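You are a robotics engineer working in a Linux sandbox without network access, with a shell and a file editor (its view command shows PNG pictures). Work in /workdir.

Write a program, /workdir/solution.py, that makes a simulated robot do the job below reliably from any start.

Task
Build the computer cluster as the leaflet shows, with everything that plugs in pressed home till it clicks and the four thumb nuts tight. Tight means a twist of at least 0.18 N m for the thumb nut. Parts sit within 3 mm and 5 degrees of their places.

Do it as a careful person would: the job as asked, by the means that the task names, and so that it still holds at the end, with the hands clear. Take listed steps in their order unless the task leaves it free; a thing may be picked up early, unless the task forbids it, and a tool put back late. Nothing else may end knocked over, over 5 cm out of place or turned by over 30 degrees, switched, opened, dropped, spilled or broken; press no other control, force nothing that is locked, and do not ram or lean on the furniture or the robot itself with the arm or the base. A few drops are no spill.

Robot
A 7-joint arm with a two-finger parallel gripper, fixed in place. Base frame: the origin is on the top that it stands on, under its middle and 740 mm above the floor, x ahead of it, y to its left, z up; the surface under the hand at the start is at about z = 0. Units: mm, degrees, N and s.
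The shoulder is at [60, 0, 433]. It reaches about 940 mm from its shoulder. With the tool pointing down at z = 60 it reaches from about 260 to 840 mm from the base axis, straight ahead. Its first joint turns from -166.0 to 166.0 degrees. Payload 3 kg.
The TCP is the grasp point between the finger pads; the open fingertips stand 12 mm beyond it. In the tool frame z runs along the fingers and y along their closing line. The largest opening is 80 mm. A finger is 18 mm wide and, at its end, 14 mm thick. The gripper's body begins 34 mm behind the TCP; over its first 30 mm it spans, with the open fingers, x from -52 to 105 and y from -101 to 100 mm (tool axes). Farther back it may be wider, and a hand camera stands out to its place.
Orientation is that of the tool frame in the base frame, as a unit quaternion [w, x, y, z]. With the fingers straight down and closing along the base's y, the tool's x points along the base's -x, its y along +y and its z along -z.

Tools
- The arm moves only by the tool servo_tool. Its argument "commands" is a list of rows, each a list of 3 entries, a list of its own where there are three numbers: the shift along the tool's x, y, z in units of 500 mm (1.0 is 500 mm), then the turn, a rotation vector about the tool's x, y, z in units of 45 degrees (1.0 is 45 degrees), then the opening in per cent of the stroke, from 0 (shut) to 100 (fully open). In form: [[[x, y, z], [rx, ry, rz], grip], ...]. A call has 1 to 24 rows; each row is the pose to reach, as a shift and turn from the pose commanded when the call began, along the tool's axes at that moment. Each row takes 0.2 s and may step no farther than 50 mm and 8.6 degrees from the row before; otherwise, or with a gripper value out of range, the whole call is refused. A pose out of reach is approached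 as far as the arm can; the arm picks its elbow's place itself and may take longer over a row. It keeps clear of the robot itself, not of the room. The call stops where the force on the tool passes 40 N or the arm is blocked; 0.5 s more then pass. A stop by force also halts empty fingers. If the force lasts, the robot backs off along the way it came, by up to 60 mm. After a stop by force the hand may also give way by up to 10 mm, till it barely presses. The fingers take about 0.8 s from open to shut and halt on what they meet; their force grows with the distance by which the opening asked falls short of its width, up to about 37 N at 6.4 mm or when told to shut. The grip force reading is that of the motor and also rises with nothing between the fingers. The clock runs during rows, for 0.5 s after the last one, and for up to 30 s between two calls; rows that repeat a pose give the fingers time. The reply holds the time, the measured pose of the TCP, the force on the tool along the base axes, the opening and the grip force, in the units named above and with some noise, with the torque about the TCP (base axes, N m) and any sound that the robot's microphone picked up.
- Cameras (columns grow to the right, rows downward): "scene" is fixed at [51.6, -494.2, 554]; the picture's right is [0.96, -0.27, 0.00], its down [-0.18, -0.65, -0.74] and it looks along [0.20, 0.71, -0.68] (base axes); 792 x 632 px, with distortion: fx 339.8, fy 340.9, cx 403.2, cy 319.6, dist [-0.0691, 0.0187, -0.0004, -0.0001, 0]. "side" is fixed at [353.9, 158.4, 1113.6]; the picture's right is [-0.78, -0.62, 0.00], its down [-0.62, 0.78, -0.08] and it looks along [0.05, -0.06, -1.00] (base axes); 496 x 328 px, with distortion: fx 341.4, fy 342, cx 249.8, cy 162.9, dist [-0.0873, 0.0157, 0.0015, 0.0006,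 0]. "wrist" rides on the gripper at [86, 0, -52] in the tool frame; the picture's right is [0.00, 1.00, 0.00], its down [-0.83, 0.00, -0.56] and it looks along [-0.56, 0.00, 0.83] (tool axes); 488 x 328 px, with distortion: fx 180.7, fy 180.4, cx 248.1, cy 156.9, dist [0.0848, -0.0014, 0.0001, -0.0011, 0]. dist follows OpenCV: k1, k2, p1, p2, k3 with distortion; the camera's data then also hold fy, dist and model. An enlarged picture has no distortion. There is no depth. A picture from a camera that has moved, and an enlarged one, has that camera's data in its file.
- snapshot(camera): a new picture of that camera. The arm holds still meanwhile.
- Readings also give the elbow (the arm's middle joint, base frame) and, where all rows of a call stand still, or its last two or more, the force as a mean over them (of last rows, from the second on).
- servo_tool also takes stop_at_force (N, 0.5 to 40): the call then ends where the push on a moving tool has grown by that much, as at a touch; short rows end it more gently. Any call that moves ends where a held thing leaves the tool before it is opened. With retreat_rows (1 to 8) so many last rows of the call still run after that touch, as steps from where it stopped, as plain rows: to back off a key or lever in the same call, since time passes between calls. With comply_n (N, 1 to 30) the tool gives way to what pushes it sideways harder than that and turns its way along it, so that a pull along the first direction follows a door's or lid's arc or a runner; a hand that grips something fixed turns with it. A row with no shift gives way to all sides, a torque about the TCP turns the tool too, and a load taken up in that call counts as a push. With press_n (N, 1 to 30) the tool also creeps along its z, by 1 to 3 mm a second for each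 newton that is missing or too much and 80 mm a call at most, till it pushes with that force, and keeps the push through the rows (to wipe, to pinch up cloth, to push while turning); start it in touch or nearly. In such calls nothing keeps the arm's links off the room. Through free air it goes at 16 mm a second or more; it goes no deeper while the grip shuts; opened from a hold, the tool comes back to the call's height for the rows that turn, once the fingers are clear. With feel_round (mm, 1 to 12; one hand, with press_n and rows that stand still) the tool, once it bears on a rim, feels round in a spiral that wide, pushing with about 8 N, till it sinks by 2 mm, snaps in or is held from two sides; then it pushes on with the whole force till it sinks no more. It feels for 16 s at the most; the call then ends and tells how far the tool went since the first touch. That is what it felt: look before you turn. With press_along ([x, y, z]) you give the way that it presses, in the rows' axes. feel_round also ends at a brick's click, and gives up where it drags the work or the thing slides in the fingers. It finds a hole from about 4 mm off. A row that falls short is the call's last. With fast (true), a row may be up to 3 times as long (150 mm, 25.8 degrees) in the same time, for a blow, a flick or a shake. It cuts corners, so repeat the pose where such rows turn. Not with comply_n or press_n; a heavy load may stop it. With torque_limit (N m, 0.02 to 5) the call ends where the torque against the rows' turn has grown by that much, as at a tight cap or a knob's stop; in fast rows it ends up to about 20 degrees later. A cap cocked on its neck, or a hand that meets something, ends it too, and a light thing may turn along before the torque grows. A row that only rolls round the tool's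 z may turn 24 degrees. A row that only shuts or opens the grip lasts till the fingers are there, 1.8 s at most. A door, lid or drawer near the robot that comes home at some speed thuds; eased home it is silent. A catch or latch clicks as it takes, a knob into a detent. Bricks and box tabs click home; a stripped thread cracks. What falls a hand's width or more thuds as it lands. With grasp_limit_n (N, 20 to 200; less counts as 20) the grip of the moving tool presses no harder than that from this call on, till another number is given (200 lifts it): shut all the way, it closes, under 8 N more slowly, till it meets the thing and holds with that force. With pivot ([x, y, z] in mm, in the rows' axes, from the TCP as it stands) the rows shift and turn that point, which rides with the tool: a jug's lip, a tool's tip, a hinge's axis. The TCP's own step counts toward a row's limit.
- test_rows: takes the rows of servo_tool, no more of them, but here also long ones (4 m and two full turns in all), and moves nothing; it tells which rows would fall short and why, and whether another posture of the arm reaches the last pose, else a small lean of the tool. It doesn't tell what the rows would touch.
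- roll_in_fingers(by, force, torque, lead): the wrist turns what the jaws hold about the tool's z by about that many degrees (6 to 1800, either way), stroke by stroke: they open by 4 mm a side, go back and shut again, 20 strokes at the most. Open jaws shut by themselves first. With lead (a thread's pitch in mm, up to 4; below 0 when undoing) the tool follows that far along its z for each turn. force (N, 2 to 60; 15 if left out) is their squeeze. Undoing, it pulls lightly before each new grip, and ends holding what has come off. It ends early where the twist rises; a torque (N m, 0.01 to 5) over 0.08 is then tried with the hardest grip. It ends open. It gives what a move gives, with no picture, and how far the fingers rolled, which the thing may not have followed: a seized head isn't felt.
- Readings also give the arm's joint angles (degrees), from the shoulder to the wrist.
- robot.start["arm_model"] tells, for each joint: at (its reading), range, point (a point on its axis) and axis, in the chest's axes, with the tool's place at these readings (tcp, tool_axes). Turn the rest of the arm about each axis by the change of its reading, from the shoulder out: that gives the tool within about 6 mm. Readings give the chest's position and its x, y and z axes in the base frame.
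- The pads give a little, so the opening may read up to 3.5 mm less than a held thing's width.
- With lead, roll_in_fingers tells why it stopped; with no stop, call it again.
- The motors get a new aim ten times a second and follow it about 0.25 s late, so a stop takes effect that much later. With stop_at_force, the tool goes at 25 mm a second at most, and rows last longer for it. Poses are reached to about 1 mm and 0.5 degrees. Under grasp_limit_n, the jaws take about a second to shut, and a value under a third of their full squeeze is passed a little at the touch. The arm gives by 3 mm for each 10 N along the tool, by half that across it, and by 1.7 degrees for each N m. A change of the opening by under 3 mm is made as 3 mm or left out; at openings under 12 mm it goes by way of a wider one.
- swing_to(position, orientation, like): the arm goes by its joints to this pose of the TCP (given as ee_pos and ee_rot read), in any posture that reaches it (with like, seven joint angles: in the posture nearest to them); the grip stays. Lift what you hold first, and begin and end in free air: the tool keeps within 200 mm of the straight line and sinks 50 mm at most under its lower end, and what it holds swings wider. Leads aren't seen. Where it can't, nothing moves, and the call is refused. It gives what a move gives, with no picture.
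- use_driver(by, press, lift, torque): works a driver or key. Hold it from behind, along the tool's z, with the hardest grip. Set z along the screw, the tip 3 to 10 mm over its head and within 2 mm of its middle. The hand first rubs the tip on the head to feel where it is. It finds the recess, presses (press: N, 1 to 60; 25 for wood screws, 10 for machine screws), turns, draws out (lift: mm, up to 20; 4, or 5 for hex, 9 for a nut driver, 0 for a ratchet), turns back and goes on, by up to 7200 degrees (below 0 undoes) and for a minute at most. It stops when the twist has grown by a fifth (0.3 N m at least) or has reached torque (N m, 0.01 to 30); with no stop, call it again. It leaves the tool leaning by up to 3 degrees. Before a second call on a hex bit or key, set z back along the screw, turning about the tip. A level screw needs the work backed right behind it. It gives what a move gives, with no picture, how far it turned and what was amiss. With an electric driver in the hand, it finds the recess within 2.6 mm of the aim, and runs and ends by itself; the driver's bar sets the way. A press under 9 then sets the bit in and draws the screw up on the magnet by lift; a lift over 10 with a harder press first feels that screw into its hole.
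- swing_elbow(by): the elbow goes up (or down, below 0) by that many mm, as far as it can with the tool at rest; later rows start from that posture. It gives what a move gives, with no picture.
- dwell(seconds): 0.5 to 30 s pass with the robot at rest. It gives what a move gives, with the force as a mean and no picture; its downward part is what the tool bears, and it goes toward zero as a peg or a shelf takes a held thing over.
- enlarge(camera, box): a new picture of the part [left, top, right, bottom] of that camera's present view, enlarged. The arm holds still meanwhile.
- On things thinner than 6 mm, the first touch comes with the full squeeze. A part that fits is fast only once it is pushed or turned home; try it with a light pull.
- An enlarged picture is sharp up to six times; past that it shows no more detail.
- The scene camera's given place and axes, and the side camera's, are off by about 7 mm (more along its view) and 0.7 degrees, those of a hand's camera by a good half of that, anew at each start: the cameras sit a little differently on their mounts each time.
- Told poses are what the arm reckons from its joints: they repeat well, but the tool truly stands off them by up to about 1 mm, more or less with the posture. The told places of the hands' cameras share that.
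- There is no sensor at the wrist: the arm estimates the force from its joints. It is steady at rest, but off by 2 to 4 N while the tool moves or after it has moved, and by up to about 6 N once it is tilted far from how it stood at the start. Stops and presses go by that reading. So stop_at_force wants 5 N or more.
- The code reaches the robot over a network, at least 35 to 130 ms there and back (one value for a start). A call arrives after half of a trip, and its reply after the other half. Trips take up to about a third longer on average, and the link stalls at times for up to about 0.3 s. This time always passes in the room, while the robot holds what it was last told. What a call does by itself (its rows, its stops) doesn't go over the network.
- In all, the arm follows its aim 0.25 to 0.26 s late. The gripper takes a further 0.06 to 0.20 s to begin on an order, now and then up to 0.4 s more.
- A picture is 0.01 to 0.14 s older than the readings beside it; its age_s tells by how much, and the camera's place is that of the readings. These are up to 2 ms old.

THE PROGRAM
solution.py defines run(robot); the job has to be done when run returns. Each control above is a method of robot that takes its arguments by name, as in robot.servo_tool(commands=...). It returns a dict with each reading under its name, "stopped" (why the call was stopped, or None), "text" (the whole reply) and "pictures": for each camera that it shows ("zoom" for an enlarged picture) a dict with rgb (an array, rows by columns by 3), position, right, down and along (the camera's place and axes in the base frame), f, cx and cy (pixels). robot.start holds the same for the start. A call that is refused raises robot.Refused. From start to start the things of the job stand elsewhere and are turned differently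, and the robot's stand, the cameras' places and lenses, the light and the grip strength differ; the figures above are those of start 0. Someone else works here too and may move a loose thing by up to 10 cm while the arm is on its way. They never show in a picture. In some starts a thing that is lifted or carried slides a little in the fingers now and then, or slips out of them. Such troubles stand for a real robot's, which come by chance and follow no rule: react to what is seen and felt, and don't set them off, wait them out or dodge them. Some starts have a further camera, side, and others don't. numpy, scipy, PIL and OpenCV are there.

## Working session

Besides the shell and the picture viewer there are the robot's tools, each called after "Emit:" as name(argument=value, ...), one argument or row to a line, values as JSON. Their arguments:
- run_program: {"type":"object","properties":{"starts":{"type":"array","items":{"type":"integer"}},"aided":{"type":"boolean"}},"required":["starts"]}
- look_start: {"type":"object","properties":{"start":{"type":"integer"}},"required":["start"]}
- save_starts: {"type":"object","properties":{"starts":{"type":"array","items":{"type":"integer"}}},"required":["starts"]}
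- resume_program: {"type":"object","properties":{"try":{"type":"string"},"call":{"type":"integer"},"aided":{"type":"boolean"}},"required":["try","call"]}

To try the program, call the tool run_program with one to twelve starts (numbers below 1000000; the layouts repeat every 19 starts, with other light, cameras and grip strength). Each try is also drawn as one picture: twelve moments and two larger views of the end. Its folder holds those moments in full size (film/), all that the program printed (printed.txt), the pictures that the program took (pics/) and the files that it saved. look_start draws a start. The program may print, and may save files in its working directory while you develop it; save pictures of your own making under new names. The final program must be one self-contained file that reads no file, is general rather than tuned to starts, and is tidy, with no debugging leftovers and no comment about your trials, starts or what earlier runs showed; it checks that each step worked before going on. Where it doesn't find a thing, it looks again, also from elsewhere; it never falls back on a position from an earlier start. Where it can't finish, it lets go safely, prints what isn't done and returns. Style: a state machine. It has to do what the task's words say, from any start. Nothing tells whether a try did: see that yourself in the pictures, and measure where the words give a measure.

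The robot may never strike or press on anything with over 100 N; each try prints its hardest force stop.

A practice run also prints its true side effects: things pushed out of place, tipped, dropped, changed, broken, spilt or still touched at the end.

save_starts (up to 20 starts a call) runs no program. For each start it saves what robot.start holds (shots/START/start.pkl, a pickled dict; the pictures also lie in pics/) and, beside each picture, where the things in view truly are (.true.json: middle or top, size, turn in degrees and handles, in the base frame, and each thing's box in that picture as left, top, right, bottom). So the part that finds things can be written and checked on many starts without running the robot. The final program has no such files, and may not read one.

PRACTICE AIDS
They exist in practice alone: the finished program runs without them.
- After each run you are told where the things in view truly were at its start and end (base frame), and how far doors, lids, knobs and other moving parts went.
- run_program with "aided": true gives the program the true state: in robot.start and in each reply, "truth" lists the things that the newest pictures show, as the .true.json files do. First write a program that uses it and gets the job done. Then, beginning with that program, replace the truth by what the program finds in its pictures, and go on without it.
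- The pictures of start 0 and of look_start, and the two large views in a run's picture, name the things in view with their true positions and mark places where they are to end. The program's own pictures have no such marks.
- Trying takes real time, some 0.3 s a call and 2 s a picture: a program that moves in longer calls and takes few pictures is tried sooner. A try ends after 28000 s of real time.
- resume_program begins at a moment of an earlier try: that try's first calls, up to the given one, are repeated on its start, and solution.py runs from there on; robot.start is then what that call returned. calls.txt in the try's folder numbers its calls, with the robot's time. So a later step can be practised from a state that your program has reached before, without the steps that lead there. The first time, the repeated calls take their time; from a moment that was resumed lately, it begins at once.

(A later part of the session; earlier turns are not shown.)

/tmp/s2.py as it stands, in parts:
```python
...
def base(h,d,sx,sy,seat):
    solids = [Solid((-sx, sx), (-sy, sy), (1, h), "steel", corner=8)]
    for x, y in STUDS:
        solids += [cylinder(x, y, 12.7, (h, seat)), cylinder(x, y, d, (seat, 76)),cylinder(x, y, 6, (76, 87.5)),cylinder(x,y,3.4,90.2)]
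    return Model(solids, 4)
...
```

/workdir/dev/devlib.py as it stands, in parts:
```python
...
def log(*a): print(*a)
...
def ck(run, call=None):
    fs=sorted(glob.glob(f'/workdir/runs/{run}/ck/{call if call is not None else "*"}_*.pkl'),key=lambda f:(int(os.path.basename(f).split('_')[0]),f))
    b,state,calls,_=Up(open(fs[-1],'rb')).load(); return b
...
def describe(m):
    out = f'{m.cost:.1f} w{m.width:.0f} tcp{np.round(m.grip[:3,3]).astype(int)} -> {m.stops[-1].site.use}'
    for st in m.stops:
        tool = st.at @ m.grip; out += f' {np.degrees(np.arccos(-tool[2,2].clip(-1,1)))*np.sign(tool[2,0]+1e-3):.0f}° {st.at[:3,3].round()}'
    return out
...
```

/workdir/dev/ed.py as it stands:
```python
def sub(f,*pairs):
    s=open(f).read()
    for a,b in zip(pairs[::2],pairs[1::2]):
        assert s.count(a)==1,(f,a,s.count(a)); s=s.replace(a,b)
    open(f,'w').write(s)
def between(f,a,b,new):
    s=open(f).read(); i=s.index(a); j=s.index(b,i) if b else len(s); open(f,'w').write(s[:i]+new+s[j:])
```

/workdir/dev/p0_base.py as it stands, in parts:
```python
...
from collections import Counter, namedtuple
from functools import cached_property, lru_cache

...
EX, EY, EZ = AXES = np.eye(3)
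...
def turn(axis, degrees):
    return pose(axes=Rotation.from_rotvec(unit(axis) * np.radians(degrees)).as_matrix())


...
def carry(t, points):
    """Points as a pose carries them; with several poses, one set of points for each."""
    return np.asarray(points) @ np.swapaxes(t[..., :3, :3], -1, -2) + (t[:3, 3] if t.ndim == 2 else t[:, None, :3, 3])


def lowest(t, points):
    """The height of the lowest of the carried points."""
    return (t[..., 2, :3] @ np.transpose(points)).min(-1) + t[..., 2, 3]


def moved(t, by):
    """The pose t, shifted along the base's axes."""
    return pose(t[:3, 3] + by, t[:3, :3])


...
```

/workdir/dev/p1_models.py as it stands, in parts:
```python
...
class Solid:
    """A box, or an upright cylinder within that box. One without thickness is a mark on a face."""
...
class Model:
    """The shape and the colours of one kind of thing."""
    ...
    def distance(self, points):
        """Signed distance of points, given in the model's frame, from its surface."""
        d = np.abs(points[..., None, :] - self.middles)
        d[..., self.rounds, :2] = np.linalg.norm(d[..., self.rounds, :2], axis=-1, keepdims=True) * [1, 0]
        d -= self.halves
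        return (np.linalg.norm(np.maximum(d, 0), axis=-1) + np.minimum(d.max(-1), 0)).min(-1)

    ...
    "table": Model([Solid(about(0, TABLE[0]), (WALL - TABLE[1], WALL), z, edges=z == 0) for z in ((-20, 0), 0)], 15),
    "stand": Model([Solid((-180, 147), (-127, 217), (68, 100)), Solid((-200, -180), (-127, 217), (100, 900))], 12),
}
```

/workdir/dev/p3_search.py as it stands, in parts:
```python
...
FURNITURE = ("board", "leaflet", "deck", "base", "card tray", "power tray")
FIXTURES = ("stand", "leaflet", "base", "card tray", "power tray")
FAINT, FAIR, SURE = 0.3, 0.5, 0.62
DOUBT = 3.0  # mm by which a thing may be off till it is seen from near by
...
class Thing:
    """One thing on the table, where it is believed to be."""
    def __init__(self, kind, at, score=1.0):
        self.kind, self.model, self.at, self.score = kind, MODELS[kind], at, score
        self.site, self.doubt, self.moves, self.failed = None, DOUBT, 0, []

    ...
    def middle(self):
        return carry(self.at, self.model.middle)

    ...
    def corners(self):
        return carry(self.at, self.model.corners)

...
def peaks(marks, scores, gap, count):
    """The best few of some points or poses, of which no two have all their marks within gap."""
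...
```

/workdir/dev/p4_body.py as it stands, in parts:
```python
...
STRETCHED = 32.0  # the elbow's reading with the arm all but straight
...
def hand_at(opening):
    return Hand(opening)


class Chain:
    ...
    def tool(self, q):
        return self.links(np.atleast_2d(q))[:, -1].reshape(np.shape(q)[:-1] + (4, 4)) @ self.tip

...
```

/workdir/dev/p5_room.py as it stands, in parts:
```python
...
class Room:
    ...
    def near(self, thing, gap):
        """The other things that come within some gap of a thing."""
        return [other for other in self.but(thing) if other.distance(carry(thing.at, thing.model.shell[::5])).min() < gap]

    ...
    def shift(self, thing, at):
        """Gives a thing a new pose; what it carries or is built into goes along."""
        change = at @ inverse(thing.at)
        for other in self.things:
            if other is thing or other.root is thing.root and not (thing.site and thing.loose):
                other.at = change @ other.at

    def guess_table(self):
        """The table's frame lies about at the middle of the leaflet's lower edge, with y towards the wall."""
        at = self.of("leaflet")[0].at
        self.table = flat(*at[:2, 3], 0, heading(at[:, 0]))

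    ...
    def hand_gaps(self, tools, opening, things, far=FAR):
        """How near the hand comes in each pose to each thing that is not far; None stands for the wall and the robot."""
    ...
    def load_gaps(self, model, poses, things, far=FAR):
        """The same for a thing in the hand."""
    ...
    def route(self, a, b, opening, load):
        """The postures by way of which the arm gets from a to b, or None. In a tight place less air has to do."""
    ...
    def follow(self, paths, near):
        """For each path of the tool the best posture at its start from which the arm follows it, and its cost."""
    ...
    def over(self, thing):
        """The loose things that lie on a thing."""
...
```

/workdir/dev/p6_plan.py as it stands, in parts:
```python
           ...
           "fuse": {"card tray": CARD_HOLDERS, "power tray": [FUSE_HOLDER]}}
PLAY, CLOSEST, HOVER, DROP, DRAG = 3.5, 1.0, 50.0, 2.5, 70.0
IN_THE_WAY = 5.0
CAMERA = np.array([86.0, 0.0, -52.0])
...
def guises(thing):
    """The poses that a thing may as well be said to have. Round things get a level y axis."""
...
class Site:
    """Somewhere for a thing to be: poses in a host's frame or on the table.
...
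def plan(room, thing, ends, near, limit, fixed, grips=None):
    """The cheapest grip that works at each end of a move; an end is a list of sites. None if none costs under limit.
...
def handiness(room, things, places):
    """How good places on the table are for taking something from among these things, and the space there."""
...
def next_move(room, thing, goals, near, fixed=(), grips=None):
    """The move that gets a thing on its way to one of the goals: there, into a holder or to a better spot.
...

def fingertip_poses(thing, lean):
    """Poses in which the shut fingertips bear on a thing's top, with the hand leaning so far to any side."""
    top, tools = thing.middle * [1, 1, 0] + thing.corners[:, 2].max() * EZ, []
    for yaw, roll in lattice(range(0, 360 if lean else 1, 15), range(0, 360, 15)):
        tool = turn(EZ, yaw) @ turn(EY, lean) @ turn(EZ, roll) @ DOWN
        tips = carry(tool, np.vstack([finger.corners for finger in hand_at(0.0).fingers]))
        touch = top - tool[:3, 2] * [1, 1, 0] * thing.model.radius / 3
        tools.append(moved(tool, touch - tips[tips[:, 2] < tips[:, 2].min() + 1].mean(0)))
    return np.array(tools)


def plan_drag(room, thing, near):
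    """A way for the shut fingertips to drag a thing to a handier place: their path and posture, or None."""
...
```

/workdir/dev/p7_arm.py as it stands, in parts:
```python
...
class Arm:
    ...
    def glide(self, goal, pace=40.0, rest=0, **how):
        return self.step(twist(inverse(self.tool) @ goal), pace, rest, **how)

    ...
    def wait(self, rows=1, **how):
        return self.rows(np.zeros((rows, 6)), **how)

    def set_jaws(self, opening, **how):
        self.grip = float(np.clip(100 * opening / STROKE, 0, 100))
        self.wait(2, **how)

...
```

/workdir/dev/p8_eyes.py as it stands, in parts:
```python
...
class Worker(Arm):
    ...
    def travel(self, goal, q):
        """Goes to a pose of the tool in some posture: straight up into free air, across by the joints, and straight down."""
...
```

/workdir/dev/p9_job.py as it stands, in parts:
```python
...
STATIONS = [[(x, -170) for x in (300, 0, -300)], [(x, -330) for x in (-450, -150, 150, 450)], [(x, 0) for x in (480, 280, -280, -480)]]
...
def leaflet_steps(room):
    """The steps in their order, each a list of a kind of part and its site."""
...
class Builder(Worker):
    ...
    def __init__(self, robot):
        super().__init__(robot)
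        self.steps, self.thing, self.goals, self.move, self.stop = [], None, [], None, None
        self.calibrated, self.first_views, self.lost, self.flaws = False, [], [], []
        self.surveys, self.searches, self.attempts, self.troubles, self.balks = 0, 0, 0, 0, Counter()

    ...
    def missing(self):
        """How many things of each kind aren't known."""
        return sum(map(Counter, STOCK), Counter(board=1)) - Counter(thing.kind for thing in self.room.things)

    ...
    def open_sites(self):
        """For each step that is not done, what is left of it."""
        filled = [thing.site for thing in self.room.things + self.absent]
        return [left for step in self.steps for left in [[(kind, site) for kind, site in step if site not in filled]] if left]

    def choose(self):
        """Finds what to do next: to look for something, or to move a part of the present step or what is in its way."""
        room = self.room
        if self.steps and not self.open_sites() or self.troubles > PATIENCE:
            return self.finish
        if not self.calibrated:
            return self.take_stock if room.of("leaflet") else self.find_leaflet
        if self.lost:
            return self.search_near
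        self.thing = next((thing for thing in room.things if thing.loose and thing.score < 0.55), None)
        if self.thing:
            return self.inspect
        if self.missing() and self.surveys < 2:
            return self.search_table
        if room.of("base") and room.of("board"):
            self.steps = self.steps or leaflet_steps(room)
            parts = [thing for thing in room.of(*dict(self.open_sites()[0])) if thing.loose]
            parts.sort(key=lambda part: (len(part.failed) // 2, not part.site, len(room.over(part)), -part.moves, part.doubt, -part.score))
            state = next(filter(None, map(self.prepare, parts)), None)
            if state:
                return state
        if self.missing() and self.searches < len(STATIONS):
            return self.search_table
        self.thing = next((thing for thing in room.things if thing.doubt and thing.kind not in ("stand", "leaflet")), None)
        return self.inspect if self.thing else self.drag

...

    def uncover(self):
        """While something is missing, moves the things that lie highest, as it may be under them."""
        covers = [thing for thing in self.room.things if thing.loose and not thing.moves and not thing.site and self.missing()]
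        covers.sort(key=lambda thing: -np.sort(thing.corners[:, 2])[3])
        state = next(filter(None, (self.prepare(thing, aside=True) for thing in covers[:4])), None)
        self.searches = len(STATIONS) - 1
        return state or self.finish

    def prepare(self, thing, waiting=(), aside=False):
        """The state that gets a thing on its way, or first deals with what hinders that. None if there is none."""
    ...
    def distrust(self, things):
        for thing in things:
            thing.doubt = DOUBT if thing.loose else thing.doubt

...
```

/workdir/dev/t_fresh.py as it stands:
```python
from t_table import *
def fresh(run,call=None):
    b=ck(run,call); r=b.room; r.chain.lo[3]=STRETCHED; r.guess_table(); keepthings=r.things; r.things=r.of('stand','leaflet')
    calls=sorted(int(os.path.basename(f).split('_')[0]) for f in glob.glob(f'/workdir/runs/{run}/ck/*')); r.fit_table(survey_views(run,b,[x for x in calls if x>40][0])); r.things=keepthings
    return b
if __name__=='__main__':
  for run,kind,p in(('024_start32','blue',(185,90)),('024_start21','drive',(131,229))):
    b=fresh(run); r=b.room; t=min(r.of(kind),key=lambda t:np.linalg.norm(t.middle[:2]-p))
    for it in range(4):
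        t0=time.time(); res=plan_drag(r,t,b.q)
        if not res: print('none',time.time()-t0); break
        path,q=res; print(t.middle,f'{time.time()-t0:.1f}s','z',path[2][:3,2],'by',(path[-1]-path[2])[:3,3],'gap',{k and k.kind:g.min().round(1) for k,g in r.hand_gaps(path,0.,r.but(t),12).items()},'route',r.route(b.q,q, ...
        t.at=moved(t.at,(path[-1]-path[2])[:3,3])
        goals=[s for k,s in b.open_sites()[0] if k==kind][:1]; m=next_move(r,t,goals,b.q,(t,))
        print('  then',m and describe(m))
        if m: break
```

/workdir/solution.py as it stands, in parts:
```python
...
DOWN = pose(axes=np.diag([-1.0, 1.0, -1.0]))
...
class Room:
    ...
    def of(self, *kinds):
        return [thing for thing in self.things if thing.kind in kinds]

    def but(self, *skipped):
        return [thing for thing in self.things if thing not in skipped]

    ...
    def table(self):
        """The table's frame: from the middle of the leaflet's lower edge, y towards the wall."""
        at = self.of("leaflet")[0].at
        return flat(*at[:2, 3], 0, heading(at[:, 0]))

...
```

View /workdir/pics/k.png

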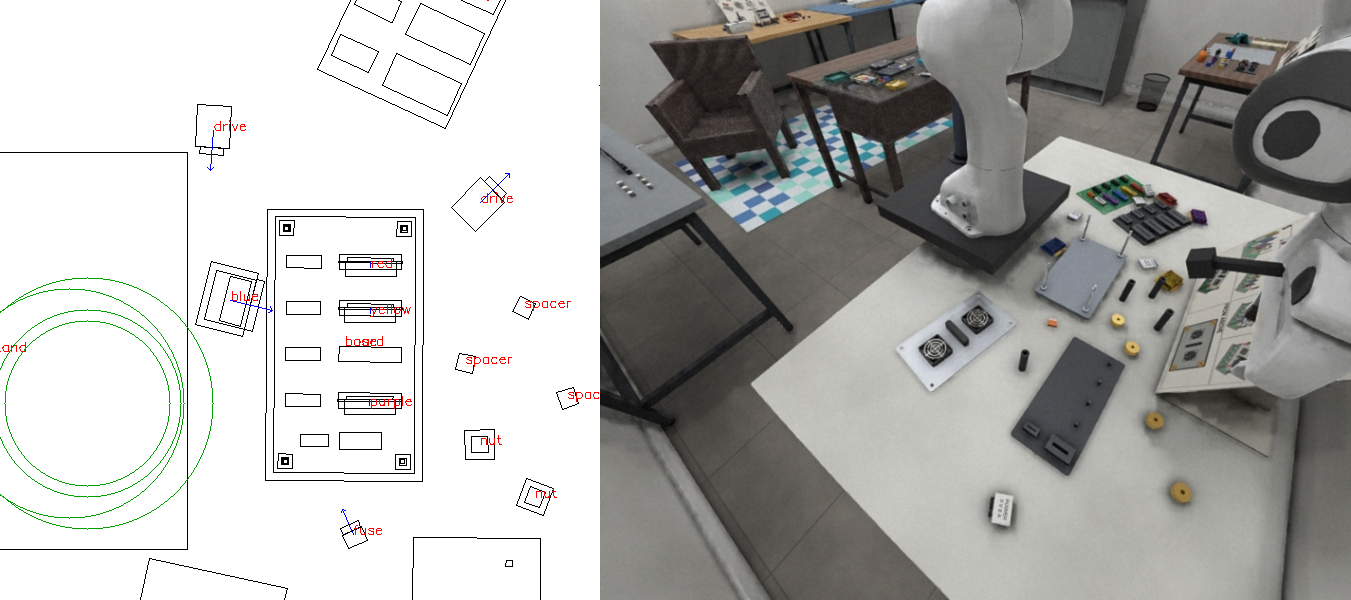

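```bash
cd /workdir/dev; cat > /tmp/e1.py <<'P'
from ed import *
sub('p1_models.py','''    "stand": Model(''','''    "cluster": Model([Solid((-111, 111), (-61, 61), (0, 72))], 12),
    "stand": Model(''')
sub('p3_search.py','FIXTURES = ("stand", ','FIXTURES = ("stand", "cluster", ')
sub('p6_plan.py','''def fingertip_poses(''','''def cornered(room, thing, near):
    """Whether a part can't be taken from where it lies once the cluster stands on the base."""
    later = copy(room)
    later.things = [*room.things, Thing("cluster", room.of("base")[0].at)]
    return not next_move(later, thing, [], near)


def fingertip_poses(''')
sub('p0_base.py','from functools','from copy import copy\nfrom functools')
between('p9_job.py','''        if room.of("base") and room.of("board"):''','''    def uncover(self):''','''        parts = []
        if room.of("base") and room.of("board"):
            if not self.steps:
                self.steps = leaflet_steps(room)
                self.crowd = [thing for thing in room.near(room.of("base")[0], 70) if thing.loose and thing.kind != "board"]
            if self.crowd:
                return self.clear_base
            parts = [thing for thing in room.of(*dict(self.open_sites()[0])) if thing.loose]
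            parts.sort(key=lambda part: (len(part.failed) // 2, not part.site, len(room.over(part)), -part.moves, part.doubt, -part.score))
            state = next(filter(None, map(self.prepare, parts)), None)
            if state:
                return state
        if self.missing() and self.searches < len(STATIONS):
            return self.search_table
        self.thing = next((thing for thing in room.things if thing.doubt and thing.kind not in ("stand", "leaflet")), None)
        return self.inspect if self.thing else next(filter(None, map(self.prepare_drag, parts)), self.uncover)

    def clear_base(self):
        """Before building, gets a part away from the base if the cluster would leave no room to take it."""
        thing = self.crowd[-1]
        if thing in self.room.things and thing.moves < 4 and cornered(self.room, thing, self.q):
            log('CORNERED', thing.kind, thing.middle)
            state = self.prepare(thing, aside=True) or self.prepare_drag(thing)
            if state:
                return state
        self.crowd.pop()
        return self.choose

    def prepare_drag(self, thing):
        self.thing, self.move = thing, not thing.site and thing.moves < 6 and plan_drag(self.room, thing, self.q)
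        return self.drag if self.move else None

    def drag(self):
        """Drags a part that can't be taken where it lies some way aside."""
        thing, ((above, _, start, _, end), q) = self.thing, self.move
        log('DRAG', thing.kind, start[:3, 2:].T, (end - start)[:3, 3])
        thing.moves += 1
        self.set_jaws(0)
        self.travel(above, q)
        if not self.glide(moved(start, 3 * EZ), 10, stop_at_force=8)["stopped"]:
            self.press(8, 8)
            self.glide(moved(self.tool, (end - start)[:3, 3]), 5, press_n=8, press_along=self.downward())
            thing.at = moved(thing.at, (self.tool - start)[:3, 3] * [1, 1, 0])
        self.glide(moved(self.tool, HOVER / 2 * EZ), 15)
        self.distrust([thing, *self.room.near(thing, 20)])
        return self.choose

''')
sub('p9_job.py','self.calibrated, self.first_views, self.lost, self.flaws = False, [], [], []','self.calibrated, self.first_views, self.lost, self.crowd, self.flaws = False, [], [], [], []')
sub('p7_arm.py','''    def set_jaws(''','''    def downward(self):
        """Straight down, in the tool's axes."""
        return (-self.tool[2, :3]).tolist()

    def press(self, force, rows, **how):
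        return self.wait(rows, press_n=force, press_along=self.downward(), **how)

    def set_jaws(''')
P
PYTHONPATH=. python3 /tmp/e1.py; cat > z.py <<'P'
from t_fresh import *
import devlib
for run in sorted(os.listdir('/workdir/runs')):
    if not run.startswith(('023','024')): continue
    calls=sorted(int(os.path.basename(f).split('_')[0]) for f in glob.glob(f'/workdir/runs/{run}/ck/*')); c=[x for x in calls if x>40][0]
    b=ck(run,c); r=b.room; r.chain.lo[3]=STRETCHED; r.guess_table(); t0=time.time()
    if not r.of('base'): print(run,'no base'); continue
    crowd=[t for t in r.near(r.of('base')[0],70) if t.loose and t.kind!='board']; out=[]
    for t in crowd:
        if cornered(r,t,b.q):
            for o in r.things: o.doubt=0
            if not cornered(r,t,b.q): out.append((t.kind,'only in doubt')); continue
            m=next_move(r,t,[],b.q,(t,)); d=None if m else plan_drag(r,t,b.q)
            out.append((t.kind,t.middle.round().tolist(),m and describe(m),d and ('drag',d[0][2][:3,2].round(2).tolist(),(d[0][-1]-d[0][2])[:3,3].round().tolist())))
    print(run,len(crowd),f'{time.time()-t0:.0f}s',out,flush=True)
P
python3 z.py 2>&1 | cut -c1-300
```

```text
023_start1 7 6s [('deck', [249.0, -114.0, 13.0], None, ('drag', [0.0, 0.0, -1.0], [30.0, -52.0, 0.0])), ('fuse', [372.0, 3.0, 5.0], '6.6 w18 tcp[13  0  7] -> table 40° [370.   0.   5.] 40° [  73. -397.    3.]', None)]
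023_start11 no base
023_start12 6 3s []
023_start14 4 2s []
023_start4 no base
023_start9 5 3s []
024_start19 8 7s [('deck', [189.0, -112.0, 12.0], None, ('drag', [-0.26, 0.0, -0.97], [70.0, 0.0, 0.0]))]
024_start21 8 10s [('deck', [217.0, -117.0, 12.0], None, ('drag', [0.0, 0.0, -1.0], [49.0, -49.0, 0.0])), ('drive', [132.0, 227.0, 4.0], None, ('drag', [0.33, -0.58, -0.74], [61.0, 35.0, 0.0]))]
024_start22 5 2s [('deck', [217.0, 65.0, 12.0], None, ('drag', [0.0, 0.0, -1.0], [22.0, 39.0, 0.0]))]
024_start23 4 2s [('deck', [232.0, 85.0, 12.0], None, ('drag', [0.0, 0.0, -1.0], [18.0, 18.0, 0.0]))]
024_start24 4 3s [('blue', 'only in doubt')]
024_start25 4 2s [('deck', [159.0, -323.0, 11.0], None, ('drag', [0.0, 0.0, -1.0], [18.0, -68.0, 0.0]))]
024_start27 7 4s [('deck', [146.0, -205.0, 16.0], None, ('drag', [0.0, 0.0, -1.0], [-35.0, -61.0, 0.0]))]
024_start32 6 13s [('blue', [184.0, 90.0, 9.0], None, None)]
024_start33 4 2s []
024_start34 4 3s [('deck', [186.0, -118.0, 15.0], None, ('drag', [-0.18, 0.18, -0.97], [24.0, -6.0, 0.0]))]
024_start35 6 4s [('deck', [199.0, 81.0, 14.0], None, ('drag', [-0.26, 0.0, -0.97], [68.0, 18.0, 0.0]))]
024_start36 5 3s [('deck', [189.0, -144.0, 12.0], None, ('drag', [-0.25, 0.07, -0.97], [61.0, -35.0, 0.0]))]
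```

```bash
cd /workdir/dev; cat > /tmp/e1.py <<'P'
from ed import *
sub('p6_plan.py','''    return not next_move(later, thing, [], near)
''','''    return not plan(later, thing, [[Site("here", None, guises(thing))]], near, 12, ())
''')
P
PYTHONPATH=. python3 /tmp/e1.py; python3 z.py 2>&1 | cut -c1-250 | grep -v '\[\]$'; cp z.py t_corner.py; cat > z.py <<'P'
from t_fresh import *
run='024_start32'
calls=sorted(int(os.path.basename(f).split('_')[0]) for f in glob.glob(f'/workdir/runs/{run}/ck/*')); c=[x for x in calls if x>40][0]
b=ck(run,c); r=b.room; r.guess_table(); t=r.of('blue')[0]; L=ck(run).room; t.at=L.of('blue')[0].at; r.of('base')[0].at=L.of('base')[0].at
others=r.but(t); rng=np.random.default_rng(0); tipsl=np.vstack([f.corners for f in hand_at(0.0).fingers])
def make(x):
    tool=turn(EZ,x[0])@turn(EY,x[1])@turn(EZ,x[2]-x[0])@DOWN; tips=carry(tool,tipsl)
    return moved(tool,t.middle*[1,1,0]+[x[3],x[4],15.9]-tips[tips[:,2]<tips[:,2].min()+1].mean(0))
X=np.c_[rng.uniform(-180,180,12000),rng.uniform(10,62,12000),rng.uniform(0,360,12000),rng.uniform(-13,13,(12000,2))]
for it in range(3):
    tools=np.array([make(x) for x in X]); G=r.hand_gaps(tools,0.,others,12); G['floor']=lowest(tools,hand_at(0.).corners)-1
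    g=np.min(list(G.values()),axis=0); ks=np.argsort(-g)[:40]
    print(it,(g>1.5).sum(),np.round(g[ks[:10]],1))
    if it==2:
        for k in ks[:40:5]: print(X[k].round(),{(x if isinstance(x,str) else x and x.kind):float(v[k].round(1)) for x,v in G.items() if v[k]<12},r.follow(tools[k][None,None],b.q)[1])
    X=np.repeat(X[ks],50,0)+rng.normal(size=(2000,5))*[5,3,5,2,2]; X[:,3:]=X[:,3:].clip(-13,13)
P
python3 z.py | cut -c1-200
```

```text
023_start1 7 3s [('fuse', [372.0, 3.0, 5.0], '6.6 w18 tcp[13  0  7] -> table 40° [370.   0.   5.] 40° [  73. -397.    3.]', None)]
023_start11 no base
023_start4 no base
024_start21 8 7s [('drive', [132.0, 227.0, 4.0], None, ('drag', [0.33, -0.58, -0.74], [61.0, 35.0, 0.0]))]
024_start24 4 2s [('blue', 'only in doubt')]
024_start32 6 10s [('blue', [184.0, 90.0, 9.0], None, None)]
0 15 [6.1 6.1 4.4 4.3 4.2 3.9 3.4 3.3 3.  2.4]
1 457 [10.2 10.   9.3  9.1  8.9  8.7  8.5  8.4  8.4  8.4]
2 1405 [11.8 11.6 11.4 11.1 11.1 11.  10.9 10.9 10.8 10.7]
[-19.  28. 201.  13. -12.] {'base': 11.8} [1.64]
[-22.  29. 203.  13.  -5.] {'base': 11.0} [1.68]
[-25.  29. 200.  12.  -3.] {'stand': 10.6, 'base': 11.1} [1.6]
[-18.  31. 203.  13.  -8.] {'base': 10.1} [1.89]
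[-15.  32. 200.   6. -13.] {'base': 9.9} [1.94]
[-16.  32. 203.   8.  -7.] {'stand': 9.6, 'base': 9.7} [1.96]
[-15.  32. 202.   8. -12.] {'stand': 9.6, 'base': 11.0} [1.94]
[-20.  31. 202.   9.  -9.] {'base': 9.5} [1.83]
```

```bash
cd /workdir/dev; cat > /tmp/e1.py <<'P'
from ed import *
between('p6_plan.py','def fingertip_poses(',None,'''def drag_paths(thing, runs, trials):
    """Paths of the shut hand down onto a thing's top and on across the table.

    A trial holds the side to which the hand leans, its lean and its roll, where it touches, the heading of
    the drag, and its share of the free run that way.
    """
    side, lean, roll, x, y, way, share = trials.T
    tools = np.tile(DOWN, (len(trials), 1, 1))
    tools[:, :3, :3] = Rotation.from_euler("ZYZ", np.c_[side, lean, roll - side], degrees=True).as_matrix() @ DOWN[:3, :3]
    tips = carry(tools, np.vstack([finger.corners for finger in hand_at(0.0).fingers]))
    low = tips[..., 2:] < tips[..., 2:].min(1, keepdims=True) + 1
    touch = np.c_[thing.middle[:2] + np.c_[x, y] * thing.model.radius / 4, np.full(len(x), thing.corners[:, 2].max())]
    tools[:, :3, 3] = touch - (tips * low).sum(1) / low.sum(1)
    run = runs[np.round(way / 360 * len(runs)).astype(int) % len(runs)] * share[:, None]
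    paths = np.repeat(tools[:, None], 5, 1)
    paths[..., :3, 3] += np.outer([HOVER / 2, 10, 0, 0, 0], EZ) + run[:, None] * np.c_[[0, 0, 0, 0.5, 1]]
    return paths


def plan_drag(room, thing, near):
    """A way for the shut fingertips to drag a thing to a handier place: their path and posture, or None."""
    def worth(by):
        places = (thing.middle + by) * [1, 1, 0]
        progress = np.linalg.norm(places - (thing.dragged + [thing.middle])[0] * [1, 1, 0], axis=1) / 30
        return handiness(room, room.of("stand", "leaflet", "base"), places)[0] + progress

    others, runs, random = room.but(thing), [], np.random.default_rng(thing.moves)
    for yaw in range(0, 360, 10):
        places = np.outer(np.linspace(0, DRAG, 15), turn(EZ, yaw)[:3, 0])
        gaps = room.load_gaps(thing.model, np.array([moved(thing.at, by) for by in places]), others).values()
        runs.append(places[np.all([gap > min(gap[0] - 1, 2) for gap in gaps], axis=0).cumprod().sum() - 1])
    lo, hi = np.array([(-180, 540), (0, 62), (-180, 540), (-1, 1), (-1, 1), (-180, 540), (0.1, 1)]).T
    trials = random.uniform(lo, hi, (4000, 7))
    for scatter in (2, 2, 1.5, 1, 1, 0.5, 0.5):
        paths = drag_paths(thing, np.array(runs), trials)
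        tools, gains = paths.reshape(-1, 4, 4), worth((paths[:, -1] - paths[:, 2])[:, :3, 3]) - worth(np.zeros((1, 3)))
        gaps = np.min([*room.hand_gaps(tools, 0.0, others, 12).values(), lowest(tools, hand_at(0.0).corners)], axis=0)
        gaps = gaps.reshape(len(paths), -1).min(1)
        best = np.argsort(np.maximum(4 - gaps, 0) - np.minimum(gaps, 12) / 8 - gains + trials[:, 1] / 30)[:40]
        trials = (np.repeat(trials[best], 20, 0) + scatter * random.normal(size=(800, 7)) * [5, 3, 5, 0.2, 0.2, 10, 0.1]).clip(lo, hi)
    q, effort = room.follow(paths[best, ::2], near)
    good = np.flatnonzero((gaps[best] > 2 * CLOSEST) & (gains[best] > 0.3) & (effort < np.inf))
    return (paths[best[good[0]]], q[good[0]]) if len(good) else None


''')
sub('p3_search.py','self.site, self.doubt, self.moves, self.failed = None, DOUBT, 0, []','self.site, self.doubt, self.moves, self.failed, self.dragged = None, DOUBT, 0, [], []')
sub('p9_job.py','''        thing.moves += 1
        self.set_jaws(0)
''','''        thing.dragged.append(thing.middle)
        self.set_jaws(0)
''','thing.moves < 6 and plan_drag','len(thing.dragged) < 7 and plan_drag','thing.moves < 4 and cornered','thing.moves < 3 and cornered')
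sub('p6_plan.py','np.random.default_rng(thing.moves)','np.random.default_rng(len(thing.dragged))')
P
PYTHONPATH=. python3 /tmp/e1.py; cat > z.py <<'P'
from t_fresh import *
for run,kind,p in(('024_start32','blue',(185,90)),('024_start21','drive',(131,229))):
    calls=sorted(int(os.path.basename(f).split('_')[0]) for f in glob.glob(f'/workdir/runs/{run}/ck/*')); c=[x for x in calls if x>40][0]
    b=ck(run,c); r=b.room; r.guess_table(); r.chain.lo[3]=STRETCHED; L=ck(run).room; r.of('base')[0].at=L.of('base')[0].at
    pick=lambda r:min(r.of(kind),key=lambda t:np.linalg.norm(t.middle[:2]-p)); t=pick(r); t.at=pick(L).at; t.dragged=[]
    for o in r.things: o.doubt=0
    for it in range(7):
        t0=time.time(); res=plan_drag(r,t,b.q)
        if not res: print('none',time.time()-t0); break
        path,q=res; print(t.middle,f'{time.time()-t0:.1f}s','z',path[2][:3,2],'by',(path[-1]-path[2])[:3,3],'gap',{k and k.kind:float(g.min().round(1)) for k,g in r.hand_gaps(path,0.,r.but(t),12).items()},'route',r.route(b.q,q,0.,None) is not None)
        t.dragged.append(t.middle); t.at=moved(t.at,(path[-1]-path[2])[:3,3])
        m=next_move(r,t,[],b.q,(t,))
        print('  then',cornered(r,t,b.q),m and describe(m))
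        if m: break
P
python3 z.py | cut -c1-250
```

```text
(no output)
```

```bash
cd /workdir/dev; /usr/bin/time -v python3 z.py 2>&1 | grep -vE "^\s+(Average|Page|Swaps|Socket|File|Signals|Major|Minor|Vol|Invol)" | cut -c1-250 | tail; python3 z.py; echo rc $?
```

```text
bash: line 346: /usr/bin/time: No such file or directory
rc 137bash: 11538 Killed                     python3 z.py
```

```bash
cd /workdir/dev; cat > /tmp/e1.py <<'P'
from ed import *
sub('p6_plan.py','''        tools, gains = paths.reshape(-1, 4, 4), worth((paths[:, -1] - paths[:, 2])[:, :3, 3]) - worth(np.zeros((1, 3)))
        gaps = np.min([*room.hand_gaps(tools, 0.0, others, 12).values(), lowest(tools, hand_at(0.0).corners)], axis=0)
        gaps = gaps.reshape(len(paths), -1).min(1)
''','''        gains = worth((paths[:, -1] - paths[:, 2])[:, :3, 3]) - worth(np.zeros((1, 3)))
        gaps = np.concatenate([room_for(tools) for tools in paths.reshape(-1, 500, 4, 4)]).reshape(len(paths), -1).min(1)
''','''    others, runs, random =''','''    def room_for(tools):
        return np.min([*room.hand_gaps(tools, 0.0, others, 12).values(), lowest(tools, hand_at(0.0).corners)], axis=0)

    others, runs, random =''','(4000, 7)','(2000, 7)','''np.repeat(trials[best], 20, 0) + scatter * random.normal(size=(800, 7))''','''np.repeat(trials[best], 10, 0) + scatter * random.normal(size=(400, 7))''')
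P
PYTHONPATH=. python3 /tmp/e1.py; python3 z.py 2>&1| cut -c1-250
```

```text
[184.53  89.45   7.91] 11.7s z [-0.49  0.19 -0.85] by [ 0.  26.9  0. ] gap {None: 13.3, 'stand': 7.8, 'base': 6.6} route True
  then True None
[184.53 116.36   7.91] 11.5s z [-0.44  0.22 -0.87] by [0.   8.74 0.  ] gap {None: 21.6, 'stand': 5.5, 'base': 7.4} route True
  then True None
none 9.540573596954346
[130.83 228.29   5.17] 8.9s z [ 0.31 -0.59 -0.75] by [60.62 35.    0.  ] gap {None: 30.0, 'stand': 8.4, 'board': 15.0, 'base': 8.4, 'drive': 10.1} route True
  then True None
[191.45 263.29   5.17] 12.3s z [-0.12 -0.35 -0.93] by [34.66 60.04  0.  ] gap {None: 30.0, 'stand': 17.6, 'board': 11.0, 'base': 10.5, 'card tray': 28.0} route True
  then False 2.1 w30 tcp[12  0 15] -> table 0° [219. 310.   5.] 0° [ 285. -425.    5.]
```

```bash
cd /workdir/dev; cat > z2.py <<'P'
from t_fresh import *
run,kind,p=('024_start32','blue',(185,90))
calls=sorted(int(os.path.basename(f).split('_')[0]) for f in glob.glob(f'/workdir/runs/{run}/ck/*')); c=[x for x in calls if x>40][0]
b=ck(run,c); r=b.room; r.guess_table(); r.chain.lo[3]=STRETCHED; L=ck(run).room; base=r.of('base')[0]; base.at=L.of('base')[0].at
t=r.of('blue')[0]; a0=L.of('blue')[0].at
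for o in r.things: o.doubt=0
for dy in (0,-20,-35,-50,-65,-80,-100):
    t.at=moved(a0,dy*EY); t0=time.time(); m=plan(r,t,[[Site("here",None,guises(t))]],b.q,20,()); print('card dy',dy,m and describe(m),f'{time.time()-t0:.1f}s')
t.at=a0; b0=base.at
for by in ((15,0),(30,0),(45,0),(0,30),(0,45),(25,25),(30,33)):
    base.at=moved(b0,[*by,0]); m=plan(r,t,[[Site("here",None,guises(t))]],b.q,20,()); print('base',by,m and describe(m))
base.at=b0
for yaw in (10,15,20,25,30,35):
    t.at=shift(*carry(a0,t.model.middle))@turn(EZ,yaw)@shift(*-carry(a0,t.model.middle))@a0; m=plan(r,t,[[Site("here",None,guises(t))]],b.q,20,()); print('yaw',yaw,m and describe(m))
P
python3 z2.py 2>&1| cut -c1-200
```

```text
card dy 0 None 0.6s
card dy -20 None 0.7s
card dy -35 None 0.5s
card dy -50 None 0.5s
card dy -65 None 0.5s
card dy -80 None 0.4s
card dy -100 None 0.5s
base (15, 0) None
base (30, 0) None
base (45, 0) 2.8 w44 tcp[18  0  7] -> here -20° [202.  85.   4.]
base (0, 30) None
base (0, 45) 3.2 w44 tcp[18  0  4] -> here -15° [202.  85.   4.]
base (25, 25) None
base (30, 33) 2.8 w44 tcp[18  0  7] -> here -20° [202.  85.   4.]
yaw 10 None
yaw 15 None
yaw 20 4.7 w44 tcp[21  0  0] -> here -5° [202.  91.   4.]
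yaw 25 3.0 w44 tcp[19  0  4] -> here -10° [202.  93.   4.]
yaw 30 2.8 w44 tcp[19  0  7] -> here -15° [201.  94.   4.]
yaw 35 5.2 w44 tcp[22  0  4] -> here -15° [201.  96.   4.]
```

```bash
cd /workdir/dev; sed -i 's|np.c_\[x, y\] \* thing.model.radius / 4|np.c_[x, y] * thing.model.radius / 3|' p6_plan.py; cat > z2.py <<'P'
from t_fresh import *
run,kind,p=('024_start32','blue',(185,90))
calls=sorted(int(os.path.basename(f).split('_')[0]) for f in glob.glob(f'/workdir/runs/{run}/ck/*')); c=[x for x in calls if x>40][0]
b=ck(run,c); r=b.room; r.guess_table(); r.chain.lo[3]=STRETCHED; L=ck(run).room; base=r.of('base')[0]; base.at=L.of('base')[0].at
t=r.of('blue')[0]; a0=L.of('blue')[0].at; others=[o for o in r.but(t) if o.distance(t.middle)<200]
for o in r.things: o.doubt=0
lo, hi = np.array([(-30, 120), (15, 70), (0, 360), (-1, 1), (-1, 1), (0, 1), (0, 0)]).T; rng=np.random.default_rng(0)
for dy in (35,50,65,80,95,110):
    t.at=moved(a0,dy*EY); X=rng.uniform(lo,hi,(6000,7))
    for it in range(5):
        T=drag_paths(t,np.zeros((36,3)),X)[:,2]
        g=np.concatenate([np.min([*r.hand_gaps(x,0.,others,12).values(),lowest(x,hand_at(0.).corners)],axis=0) for x in T.reshape(-1,500,4,4)]); ks=np.argsort(-g)[:50]; Xb=X[ks]
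        X=(np.repeat(Xb,10,0)+rng.normal(size=(500,7))*[5,3,5,.2,.2,0,0]).clip(lo,hi)
    print(dy,[(Xb[i][:5].round(1).tolist(),float(g[ks[i]].round(1))) for i in (0,20,49)]); 
    m=plan(r,t,[[Site("here",None,guises(t))]],b.q,20,()); print('   ',m and describe(m))
P
python3 z2.py 2>&1| cut -c1-200
```

```text
35 [([-30.0, 27.7, 204.4, 1.0, -1.0], 8.0), ([-30.0, 29.1, 205.0, 1.0, -0.5], 4.9), ([-28.7, 30.3, 209.0, 1.0, -0.5], 4.0)]
    None
50 [([11.3, 22.7, 359.8, -0.9, -0.7], 4.6), ([73.4, 33.4, 150.7, 1.0, 1.0], 2.5), ([-30.0, 30.2, 206.1, 0.4, -0.9], 1.8)]
    None
65 [([50.4, 54.7, 57.7, 1.0, 0.9], 8.9), ([55.8, 57.8, 52.3, 1.0, 1.0], 6.6), ([49.4, 59.3, 55.3, 0.7, 0.5], 5.5)]
    None
80 [([48.3, 49.5, 56.5, 1.0, 0.9], 15.9), ([56.4, 50.5, 54.3, 0.4, 1.0], 13.9), ([55.2, 51.1, 56.7, 0.4, 1.0], 12.4)]
    6.1 w36 tcp[19 26 18] -> here 55° [202. 165.   4.]
95 [([66.3, 45.6, 56.3, 0.8, 1.0], 15.9), ([70.7, 43.0, 52.6, 1.0, 0.8], 15.9), ([67.9, 49.1, 55.2, 0.9, 1.0], 15.9)]
    4.2 w36 tcp[17 22 18] -> here 45° [202. 180.   4.]
110 [([57.7, 48.2, 46.7, 0.9, 0.1], 15.9), ([69.1, 41.2, 55.0, 1.0, 0.3], 15.9), ([54.8, 44.2, 45.1, 0.8, 0.9], 15.9)]
    3.1 w44 tcp[17  0  0] -> here -5° [202. 195.   4.]
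```

```bash
cd /workdir/dev; cat > /tmp/e1.py <<'P'
from ed import *
between('p6_plan.py','''    def room_for(tools):''',None,'''    def gaps_of(paths):
        gaps = [np.min([*room.hand_gaps(tools, 0.0, others, 12).values(), lowest(tools, hand_at(0.0).corners)], axis=0)
                for tools in paths.reshape(-1, 500, 4, 4)]
        return np.reshape(gaps, (len(paths), -1)).min(1)

    others, runs, random = room.but(thing), [], np.random.default_rng(len(thing.dragged))
    for yaw in range(0, 360, 10):
        places = np.outer(np.linspace(0, DRAG, 15), turn(EZ, yaw)[:3, 0])
        gaps = room.load_gaps(thing.model, np.array([moved(thing.at, by) for by in places]), others).values()
        runs.append(places[np.all([gap > min(gap[0] - 1, 2) for gap in gaps], axis=0).cumprod().sum() - 1])
    lo, hi = np.array([(-180, 540), (0, 62), (-180, 540), (-1, 1), (-1, 1), (-180, 540), (0.1, 1)]).T
    trials = random.uniform(lo, hi, (12000, 7))
    for stage in range(10):  # the first ones only seek room to touch the thing
        paths, dragging = drag_paths(thing, np.array(runs), trials), stage > 3
        gains = worth((paths[:, -1] - paths[:, 2])[:, :3, 3]) - worth(np.zeros((1, 3))) if dragging else 0
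        gaps = gaps_of(paths if dragging else paths[:, 2])
        scores = 100 + gains + np.minimum(gaps, 12) / 8 - np.maximum(3 - gaps, 0) - trials[:, 1] / 30
        best = peaks(carry(paths[:, 2], [(0, 100, -60), (100, 0, -60)]), scores, 30 / (1 + stage), 50)
        parents = trials[np.resize(best, 500)]
        trials = (parents + random.normal(size=(500, 7)) * [5, 3, 5, 0.3, 0.3, 10, 0.1] * (np.arange(500) >= 50)[:, None]).clip(lo, hi)
    q, effort = room.follow(paths[best, ::2], near)
    good = np.flatnonzero((gaps[best] > 2 * CLOSEST) & (gains[best] > 0.2) & (effort < np.inf))
    return (paths[best[good[0]]], q[good[0]]) if len(good) else None


''')
P
PYTHONPATH=. python3 /tmp/e1.py; python3 z.py 2>&1| cut -c1-250
```

```text
none 19.633792877197266
[130.83 228.29   5.17] 16.8s z [ 0.29 -0.56 -0.78] by [60.62 35.    0.  ] gap {None: 30.0, 'stand': 8.9, 'board': 14.2, 'base': 9.0, 'drive': 9.0} route True
  then True None
[191.45 263.29   5.17] 19.9s z [ 0.07 -0.19 -0.98] by [ 8.55 23.49  0.  ] gap {None: 30.0, 'stand': 10.8, 'board': 20.6, 'base': 7.8} route True
  then False 3.0 w30 tcp[12  0 25] -> table -10° [193. 274.   5.] -10° [ 285. -425.    5.]
```

```bash
cd /workdir/dev; cat > /tmp/e1.py <<'P'
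from ed import *
sub('p6_plan.py','''        parents = trials[np.resize(best, 500)]
        trials = (parents + random.normal(size=(500, 7)) * [5, 3, 5, 0.3, 0.3, 10, 0.1] * (np.arange(500) >= 50)[:, None]).clip(lo, hi)
''','''        changes = random.normal(size=(500, 7)) * [4, 2, 4, 0.3, 0.3, 8 if dragging else 100, 0.1] * random.random((500, 1))
        trials = (trials[np.resize(best, 500)] + 1.5 * changes).clip(lo, hi)
''','(-180, 540), (0.1, 1)]','(-720, 720), (0.1, 1)]',
'''    q, effort = room.follow(paths[best, ::2], near)
    good''','''        log(stage, len(best), scores[best[:5]], gaps[best[:5]], (gains+0*gaps)[best[:5]], (gaps[best] > 2).sum())
    q, effort = room.follow(paths[best, ::2], near)
    good''')
P
PYTHONPATH=. python3 /tmp/e1.py; python3 z.py 2>&1| cut -c1-250 | head -46
```

```text
0 50 [99.59 98.8  96.27 95.82 95.22] [ 5.84  3.88  0.26 -0.24 -1.22] [0. 0. 0. 0. 0.] 2
1 50 [99.78 99.31 99.03 98.84 98.72] [6.9  3.65 2.76 4.22 2.44] [0. 0. 0. 0. 0.] 5
2 50 [99.97 99.87 99.59 99.47 99.42] [8.08 7.3  5.78 4.64 4.93] [0. 0. 0. 0. 0.] 12
3 50 [100.03  99.87  99.86  99.67  99.62] [8.59 7.29 7.59 5.53 6.16] [0. 0. 0. 0. 0.] 35
4 50 [100.53 100.06 100.05 100.04 100.03] [3.17 8.13 3.83 3.26 8.38] [1.27 0.06 0.66 0.74 0.  ] 50
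5 50 [101.   100.57 100.5  100.43 100.31] [3.77 3.3  3.37 5.76 5.64] [1.52 1.25 1.23 0.82 0.71] 50
6 50 [100.99 100.97 100.81 100.77 100.54] [3.8  3.08 3.21 4.18 2.75] [1.51 1.59 1.54 1.32 1.56] 50
7 50 [101.11 101.03 100.9  100.82 100.77] [4.21 4.15 4.05 3.21 4.2 ] [1.57 1.49 1.42 1.55 1.32] 50
8 50 [101.08 100.98 100.98 100.96 100.95] [4.03 5.14 3.9  4.23 4.38] [1.57 1.38 1.49 1.42 1.43] 50
9 50 [101.21 101.13 101.12 101.02 101.02] [4.81 3.85 4.89 5.53 3.46] [1.64 1.72 1.52 1.35 1.56] 50
[184.53  89.45   7.91] 16.5s z [-0.5   0.11 -0.86] by [  0.   -55.26   0.  ] gap {None: 7.7, 'stand': 4.8, 'base': 5.3} route True
  then True None
0 50 [99.28 97.55 97.14 96.77 96.  ] [3.36 1.36 1.17 1.41 0.27] [0. 0. 0. 0. 0.] 1
1 50 [99.45 99.4  99.3  98.76 98.39] [5.3  3.02 4.24 2.69 2.69] [0. 0. 0. 0. 0.] 5
2 50 [99.54 99.5  99.47 99.32 99.25] [3.46 5.69 3.91 2.99 3.86] [0. 0. 0. 0. 0.] 12
3 50 [99.63 99.55 99.54 99.5  99.47] [7.47 3.53 4.27 5.77 2.99] [0. 0. 0. 0. 0.] 23
4 50 [99.39 99.38 99.25 99.2  99.18] [5.01 3.24 2.94 3.34 3.8 ] [0. 0. 0. 0. 0.] 11
5 50 [99.53 99.51 99.42 99.37 99.37] [5.8  5.81 5.38 3.17 4.96] [0.   0.   0.   0.16 0.  ] 37
6 50 [99.63 99.59 99.59 99.56 99.47] [6.75 6.51 5.94 5.26 5.43] [0. 0. 0. 0. 0.] 50
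7 50 [99.73 99.72 99.67 99.63 99.62] [7.57 6.93 6.02 6.74 6.46] [0. 0. 0. 0. 0.] 50
8 50 [99.8  99.79 99.75 99.73 99.7 ] [8.03 7.67 7.59 7.04 6.75] [0. 0. 0. 0. 0.] 50
9 50 [99.8  99.74 99.73 99.72 99.69] [7.97 7.3  7.02 6.91 6.94] [0. 0. 0. 0. 0.] 50
none 16.784335374832153
0 50 [99.64 99.39 99.25 99.04 98.21] [10.27  3.88  2.99  3.05  2.7 ] [0. 0. 0. 0. 0.] 5
1 50 [99.69 99.59 99.38 99.38 99.33] [10.27  6.96  7.94  4.07  3.43] [0. 0. 0. 0. 0.] 9
2 50 [99.69 99.67 99.58 99.54 99.43] [10.27  7.49  9.47  4.16  4.09] [0. 0. 0. 0. 0.] 31
3 50 [99.99 99.72 99.69 99.66 99.59] [10.27 10.27 10.27 10.27  9.5 ] [0. 0. 0. 0. 0.] 50
4 50 [101.88 101.54 101.48 101.03 100.81] [3.3  3.05 2.76 5.69 9.09] [2.59 2.36 2.53 1.87 1.28] 47
5 50 [103.18 102.63 102.56 102.41 102.17] [3.79 8.48 4.37 4.99 2.4 ] [4.04 2.7  3.23 2.95 3.6 ] 50
6 50 [103.18 103.16 102.98 102.94 102.88] [4.8  7.4  4.2  3.01 8.98] [3.82 3.58 3.81 3.81 2.87] 48
7 50 [103.64 103.51 103.47 103.38 103.34] [8.62 5.91 4.98 7.13 8.18] [3.82 3.82 4.15 3.6  3.41] 50
8 50 [103.77 103.72 103.71 103.69 103.68] [7.56 8.45 7.49 7.52 7.06] [4.15 3.82 3.82 3.72 4.15] 50
9 50 [103.92 103.91 103.89 103.87 103.87] [7.46 8.26 7.39 5.57 8.73] [4.04 4.15 4.15 4.15 4.04] 50
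[130.83 228.29   5.17] 14.2s z [-0.07 -0.52 -0.85] by [23.94 65.78  0.  ] gap {None: 30.0, 'stand': 8.2, 'board': 18.6, 'base': 7.5, 'drive': 15.3} route True
  then False 4.9 w30 tcp[14  0 12] -> table 35° [148. 281.   5.] 35° [ 285. -425.    5.]
```

```bash
cd /workdir/dev; cat > /tmp/e1.py <<'P'
from ed import *
between('p6_plan.py','def cornered(',None,'''def takeable(room, thing, near, by=0):
    """Whether a thing can be taken where it lies, or would lie after some shift."""
    here = Site("here", None, guises(Thing(thing.kind, moved(thing.at, by))))
    return bool(plan(room, thing, [[here]], near, 12, ()))


def cornered(room, thing, near):
    """Whether a part can't be taken from where it lies once the cluster stands on the base."""
    later = copy(room)
    later.things = [*room.things, Thing("cluster", room.of("base")[0].at)]
    return not takeable(later, thing, near)


def way_out(room, thing, near):
    """The straight shift over the table that brings a thing to the handiest place where it can be taken."""
    runs = []
    for yaw in range(0, 360, 5):
        places = np.outer(np.linspace(0, DRAG, 23), turn(EZ, yaw)[:3, 0])
        gaps = room.load_gaps(thing.model, np.array([moved(thing.at, by) for by in places]), room.but(thing)).values()
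        runs.append(places[np.all([gap > min(gap[0] - 1, 2) for gap in gaps], axis=0).cumprod().sum() - 1])
    runs = np.array(runs)
    worth = handiness(room, room.of("stand", "leaflet", "base"), thing.middle * [1, 1, 0] + runs)[0] + np.linalg.norm(runs, axis=1) / 30
    runs = runs[peaks(runs[:, None], worth + 100, 25, 12)]
    return next((run for run in runs if takeable(room, thing, near, run)), runs[0])


def drag_paths(thing, run, trials):
    """Paths of the shut hand down onto a thing's top and on along a run.

    A trial holds the side to which the hand leans, its lean and its roll, where it touches, and its share of the run.
    """
    side, lean, roll, x, y, share = trials.T
    tools = np.tile(DOWN, (len(trials), 1, 1))
    tools[:, :3, :3] = Rotation.from_euler("ZYZ", np.c_[side, lean, roll - side], degrees=True).as_matrix() @ DOWN[:3, :3]
    tips = carry(tools, np.vstack([finger.corners for finger in hand_at(0.0).fingers]))
    low = tips[..., 2:] < tips[..., 2:].min(1, keepdims=True) + 1
    touch = np.c_[thing.middle[:2] + np.c_[x, y] * thing.model.radius / 3, np.full(len(x), thing.corners[:, 2].max())]
    tools[:, :3, 3] = touch - (tips * low).sum(1) / low.sum(1)
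    paths = np.repeat(tools[:, None], 6, 1)
    paths[..., :3, 3] += np.outer([HOVER / 2, 10, 0, 0, 0, 0], EZ) + np.multiply.outer(np.outer(share, [0, 0, 0, 1, 2, 3]) / 3, run)
    return paths


def plan_drag(room, thing, near):
    """A path and a posture for the shut fingertips to drag a thing some way out, or None. The best trials breed new ones."""
    def gaps_of(paths):
        gaps = [np.min([*room.hand_gaps(tools, 0.0, room.but(thing), 12).values(), lowest(tools, hand_at(0.0).corners)], axis=0)
                for tools in paths.reshape(-1, 500, 4, 4)]
        return np.reshape(gaps, (len(paths), -1)).min(1)

    run, random = way_out(room, thing, near), np.random.default_rng(thing.drags)
    lo, hi = np.array([(-180, 540), (0, 62), (-180, 540), (-1, 1), (-1, 1), (0, 1)]).T
    trials = random.uniform(lo, hi, (16000, 6)) * [1, 1, 1, 1, 1, 0.2]
    for stage in range(11):  # the first ones only seek room to touch the thing
        paths, lengths = drag_paths(thing, run, trials), trials[:, 5] * np.linalg.norm(run) * (stage > 3)
        gaps = gaps_of(paths if stage > 3 else paths[:, 2])
        scores = 100 + np.sqrt(lengths) / 3 + np.minimum(gaps, 12) / 8 - np.maximum(3 - gaps, 0) - trials[:, 1] / 30
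        best = peaks(carry(paths[:, 2], [(0, 100, -60), (100, 0, -60)]), scores, 30 / (1 + stage), 50)
        changes = random.normal(size=(500, 6)) * [6, 3, 6, 0.5, 0.5, 0.3 * (stage > 2)] * random.random((500, 1))
        trials = (trials[np.resize(best, 500)] + changes).clip(lo, hi)
    q, effort = room.follow(paths[best], near)
    good = np.flatnonzero((gaps[best] > 2 * CLOSEST) & (lengths[best] > 5) & (effort < np.inf))
    return (paths[best[good[0]]], q[good[0]]) if len(good) else None


''')
sub('p6_plan.py','2.5, 70.0\n','2.5, 110.0\n')
sub('p3_search.py','self.site, self.doubt, self.moves, self.failed, self.dragged = None, DOUBT, 0, [], []','self.site, self.doubt, self.moves, self.drags, self.failed = None, DOUBT, 0, 0, []')
sub('p9_job.py','thing.dragged.append(thing.middle)','thing.drags += 1','len(thing.dragged) < 7','thing.drags < 8','(above, _, start, _, end)','(above, _, start, *_, end)')
P
PYTHONPATH=. python3 /tmp/e1.py; sed -i 's/t.dragged=\[\]/t.drags=0/; s/t.dragged.append(t.middle)/t.drags+=1/' z.py; cp z.py t_drag.py; python3 z.py 2>&1| cut -c1-250 | head -46
```

```text
[184.53  89.45   7.91] 24.8s z [-0.43  0.21 -0.87] by [ 0.  40.5  0. ] gap {None: 13.0, 'stand': 7.4, 'base': 6.6} route True
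  then True None
[184.53 129.96   7.91] 16.4s z [-0.44  0.26 -0.86] by [-5.42  6.46  0.  ] gap {None: 28.7, 'stand': 4.9, 'base': 4.3} route True
  then True None
none 15.334696769714355
[130.83 228.29   5.17] 17.2s z [-0.01 -0.61 -0.79] by [-55.    95.26   0.  ] gap {None: 30.0, 'stand': 13.1, 'board': 17.9, 'base': 10.3, 'drive': 10.0} route True
  then False 2.1 w30 tcp[12  0 15] -> table 0° [ 69. 310.   5.] 0° [ 285. -425.    5.]
```

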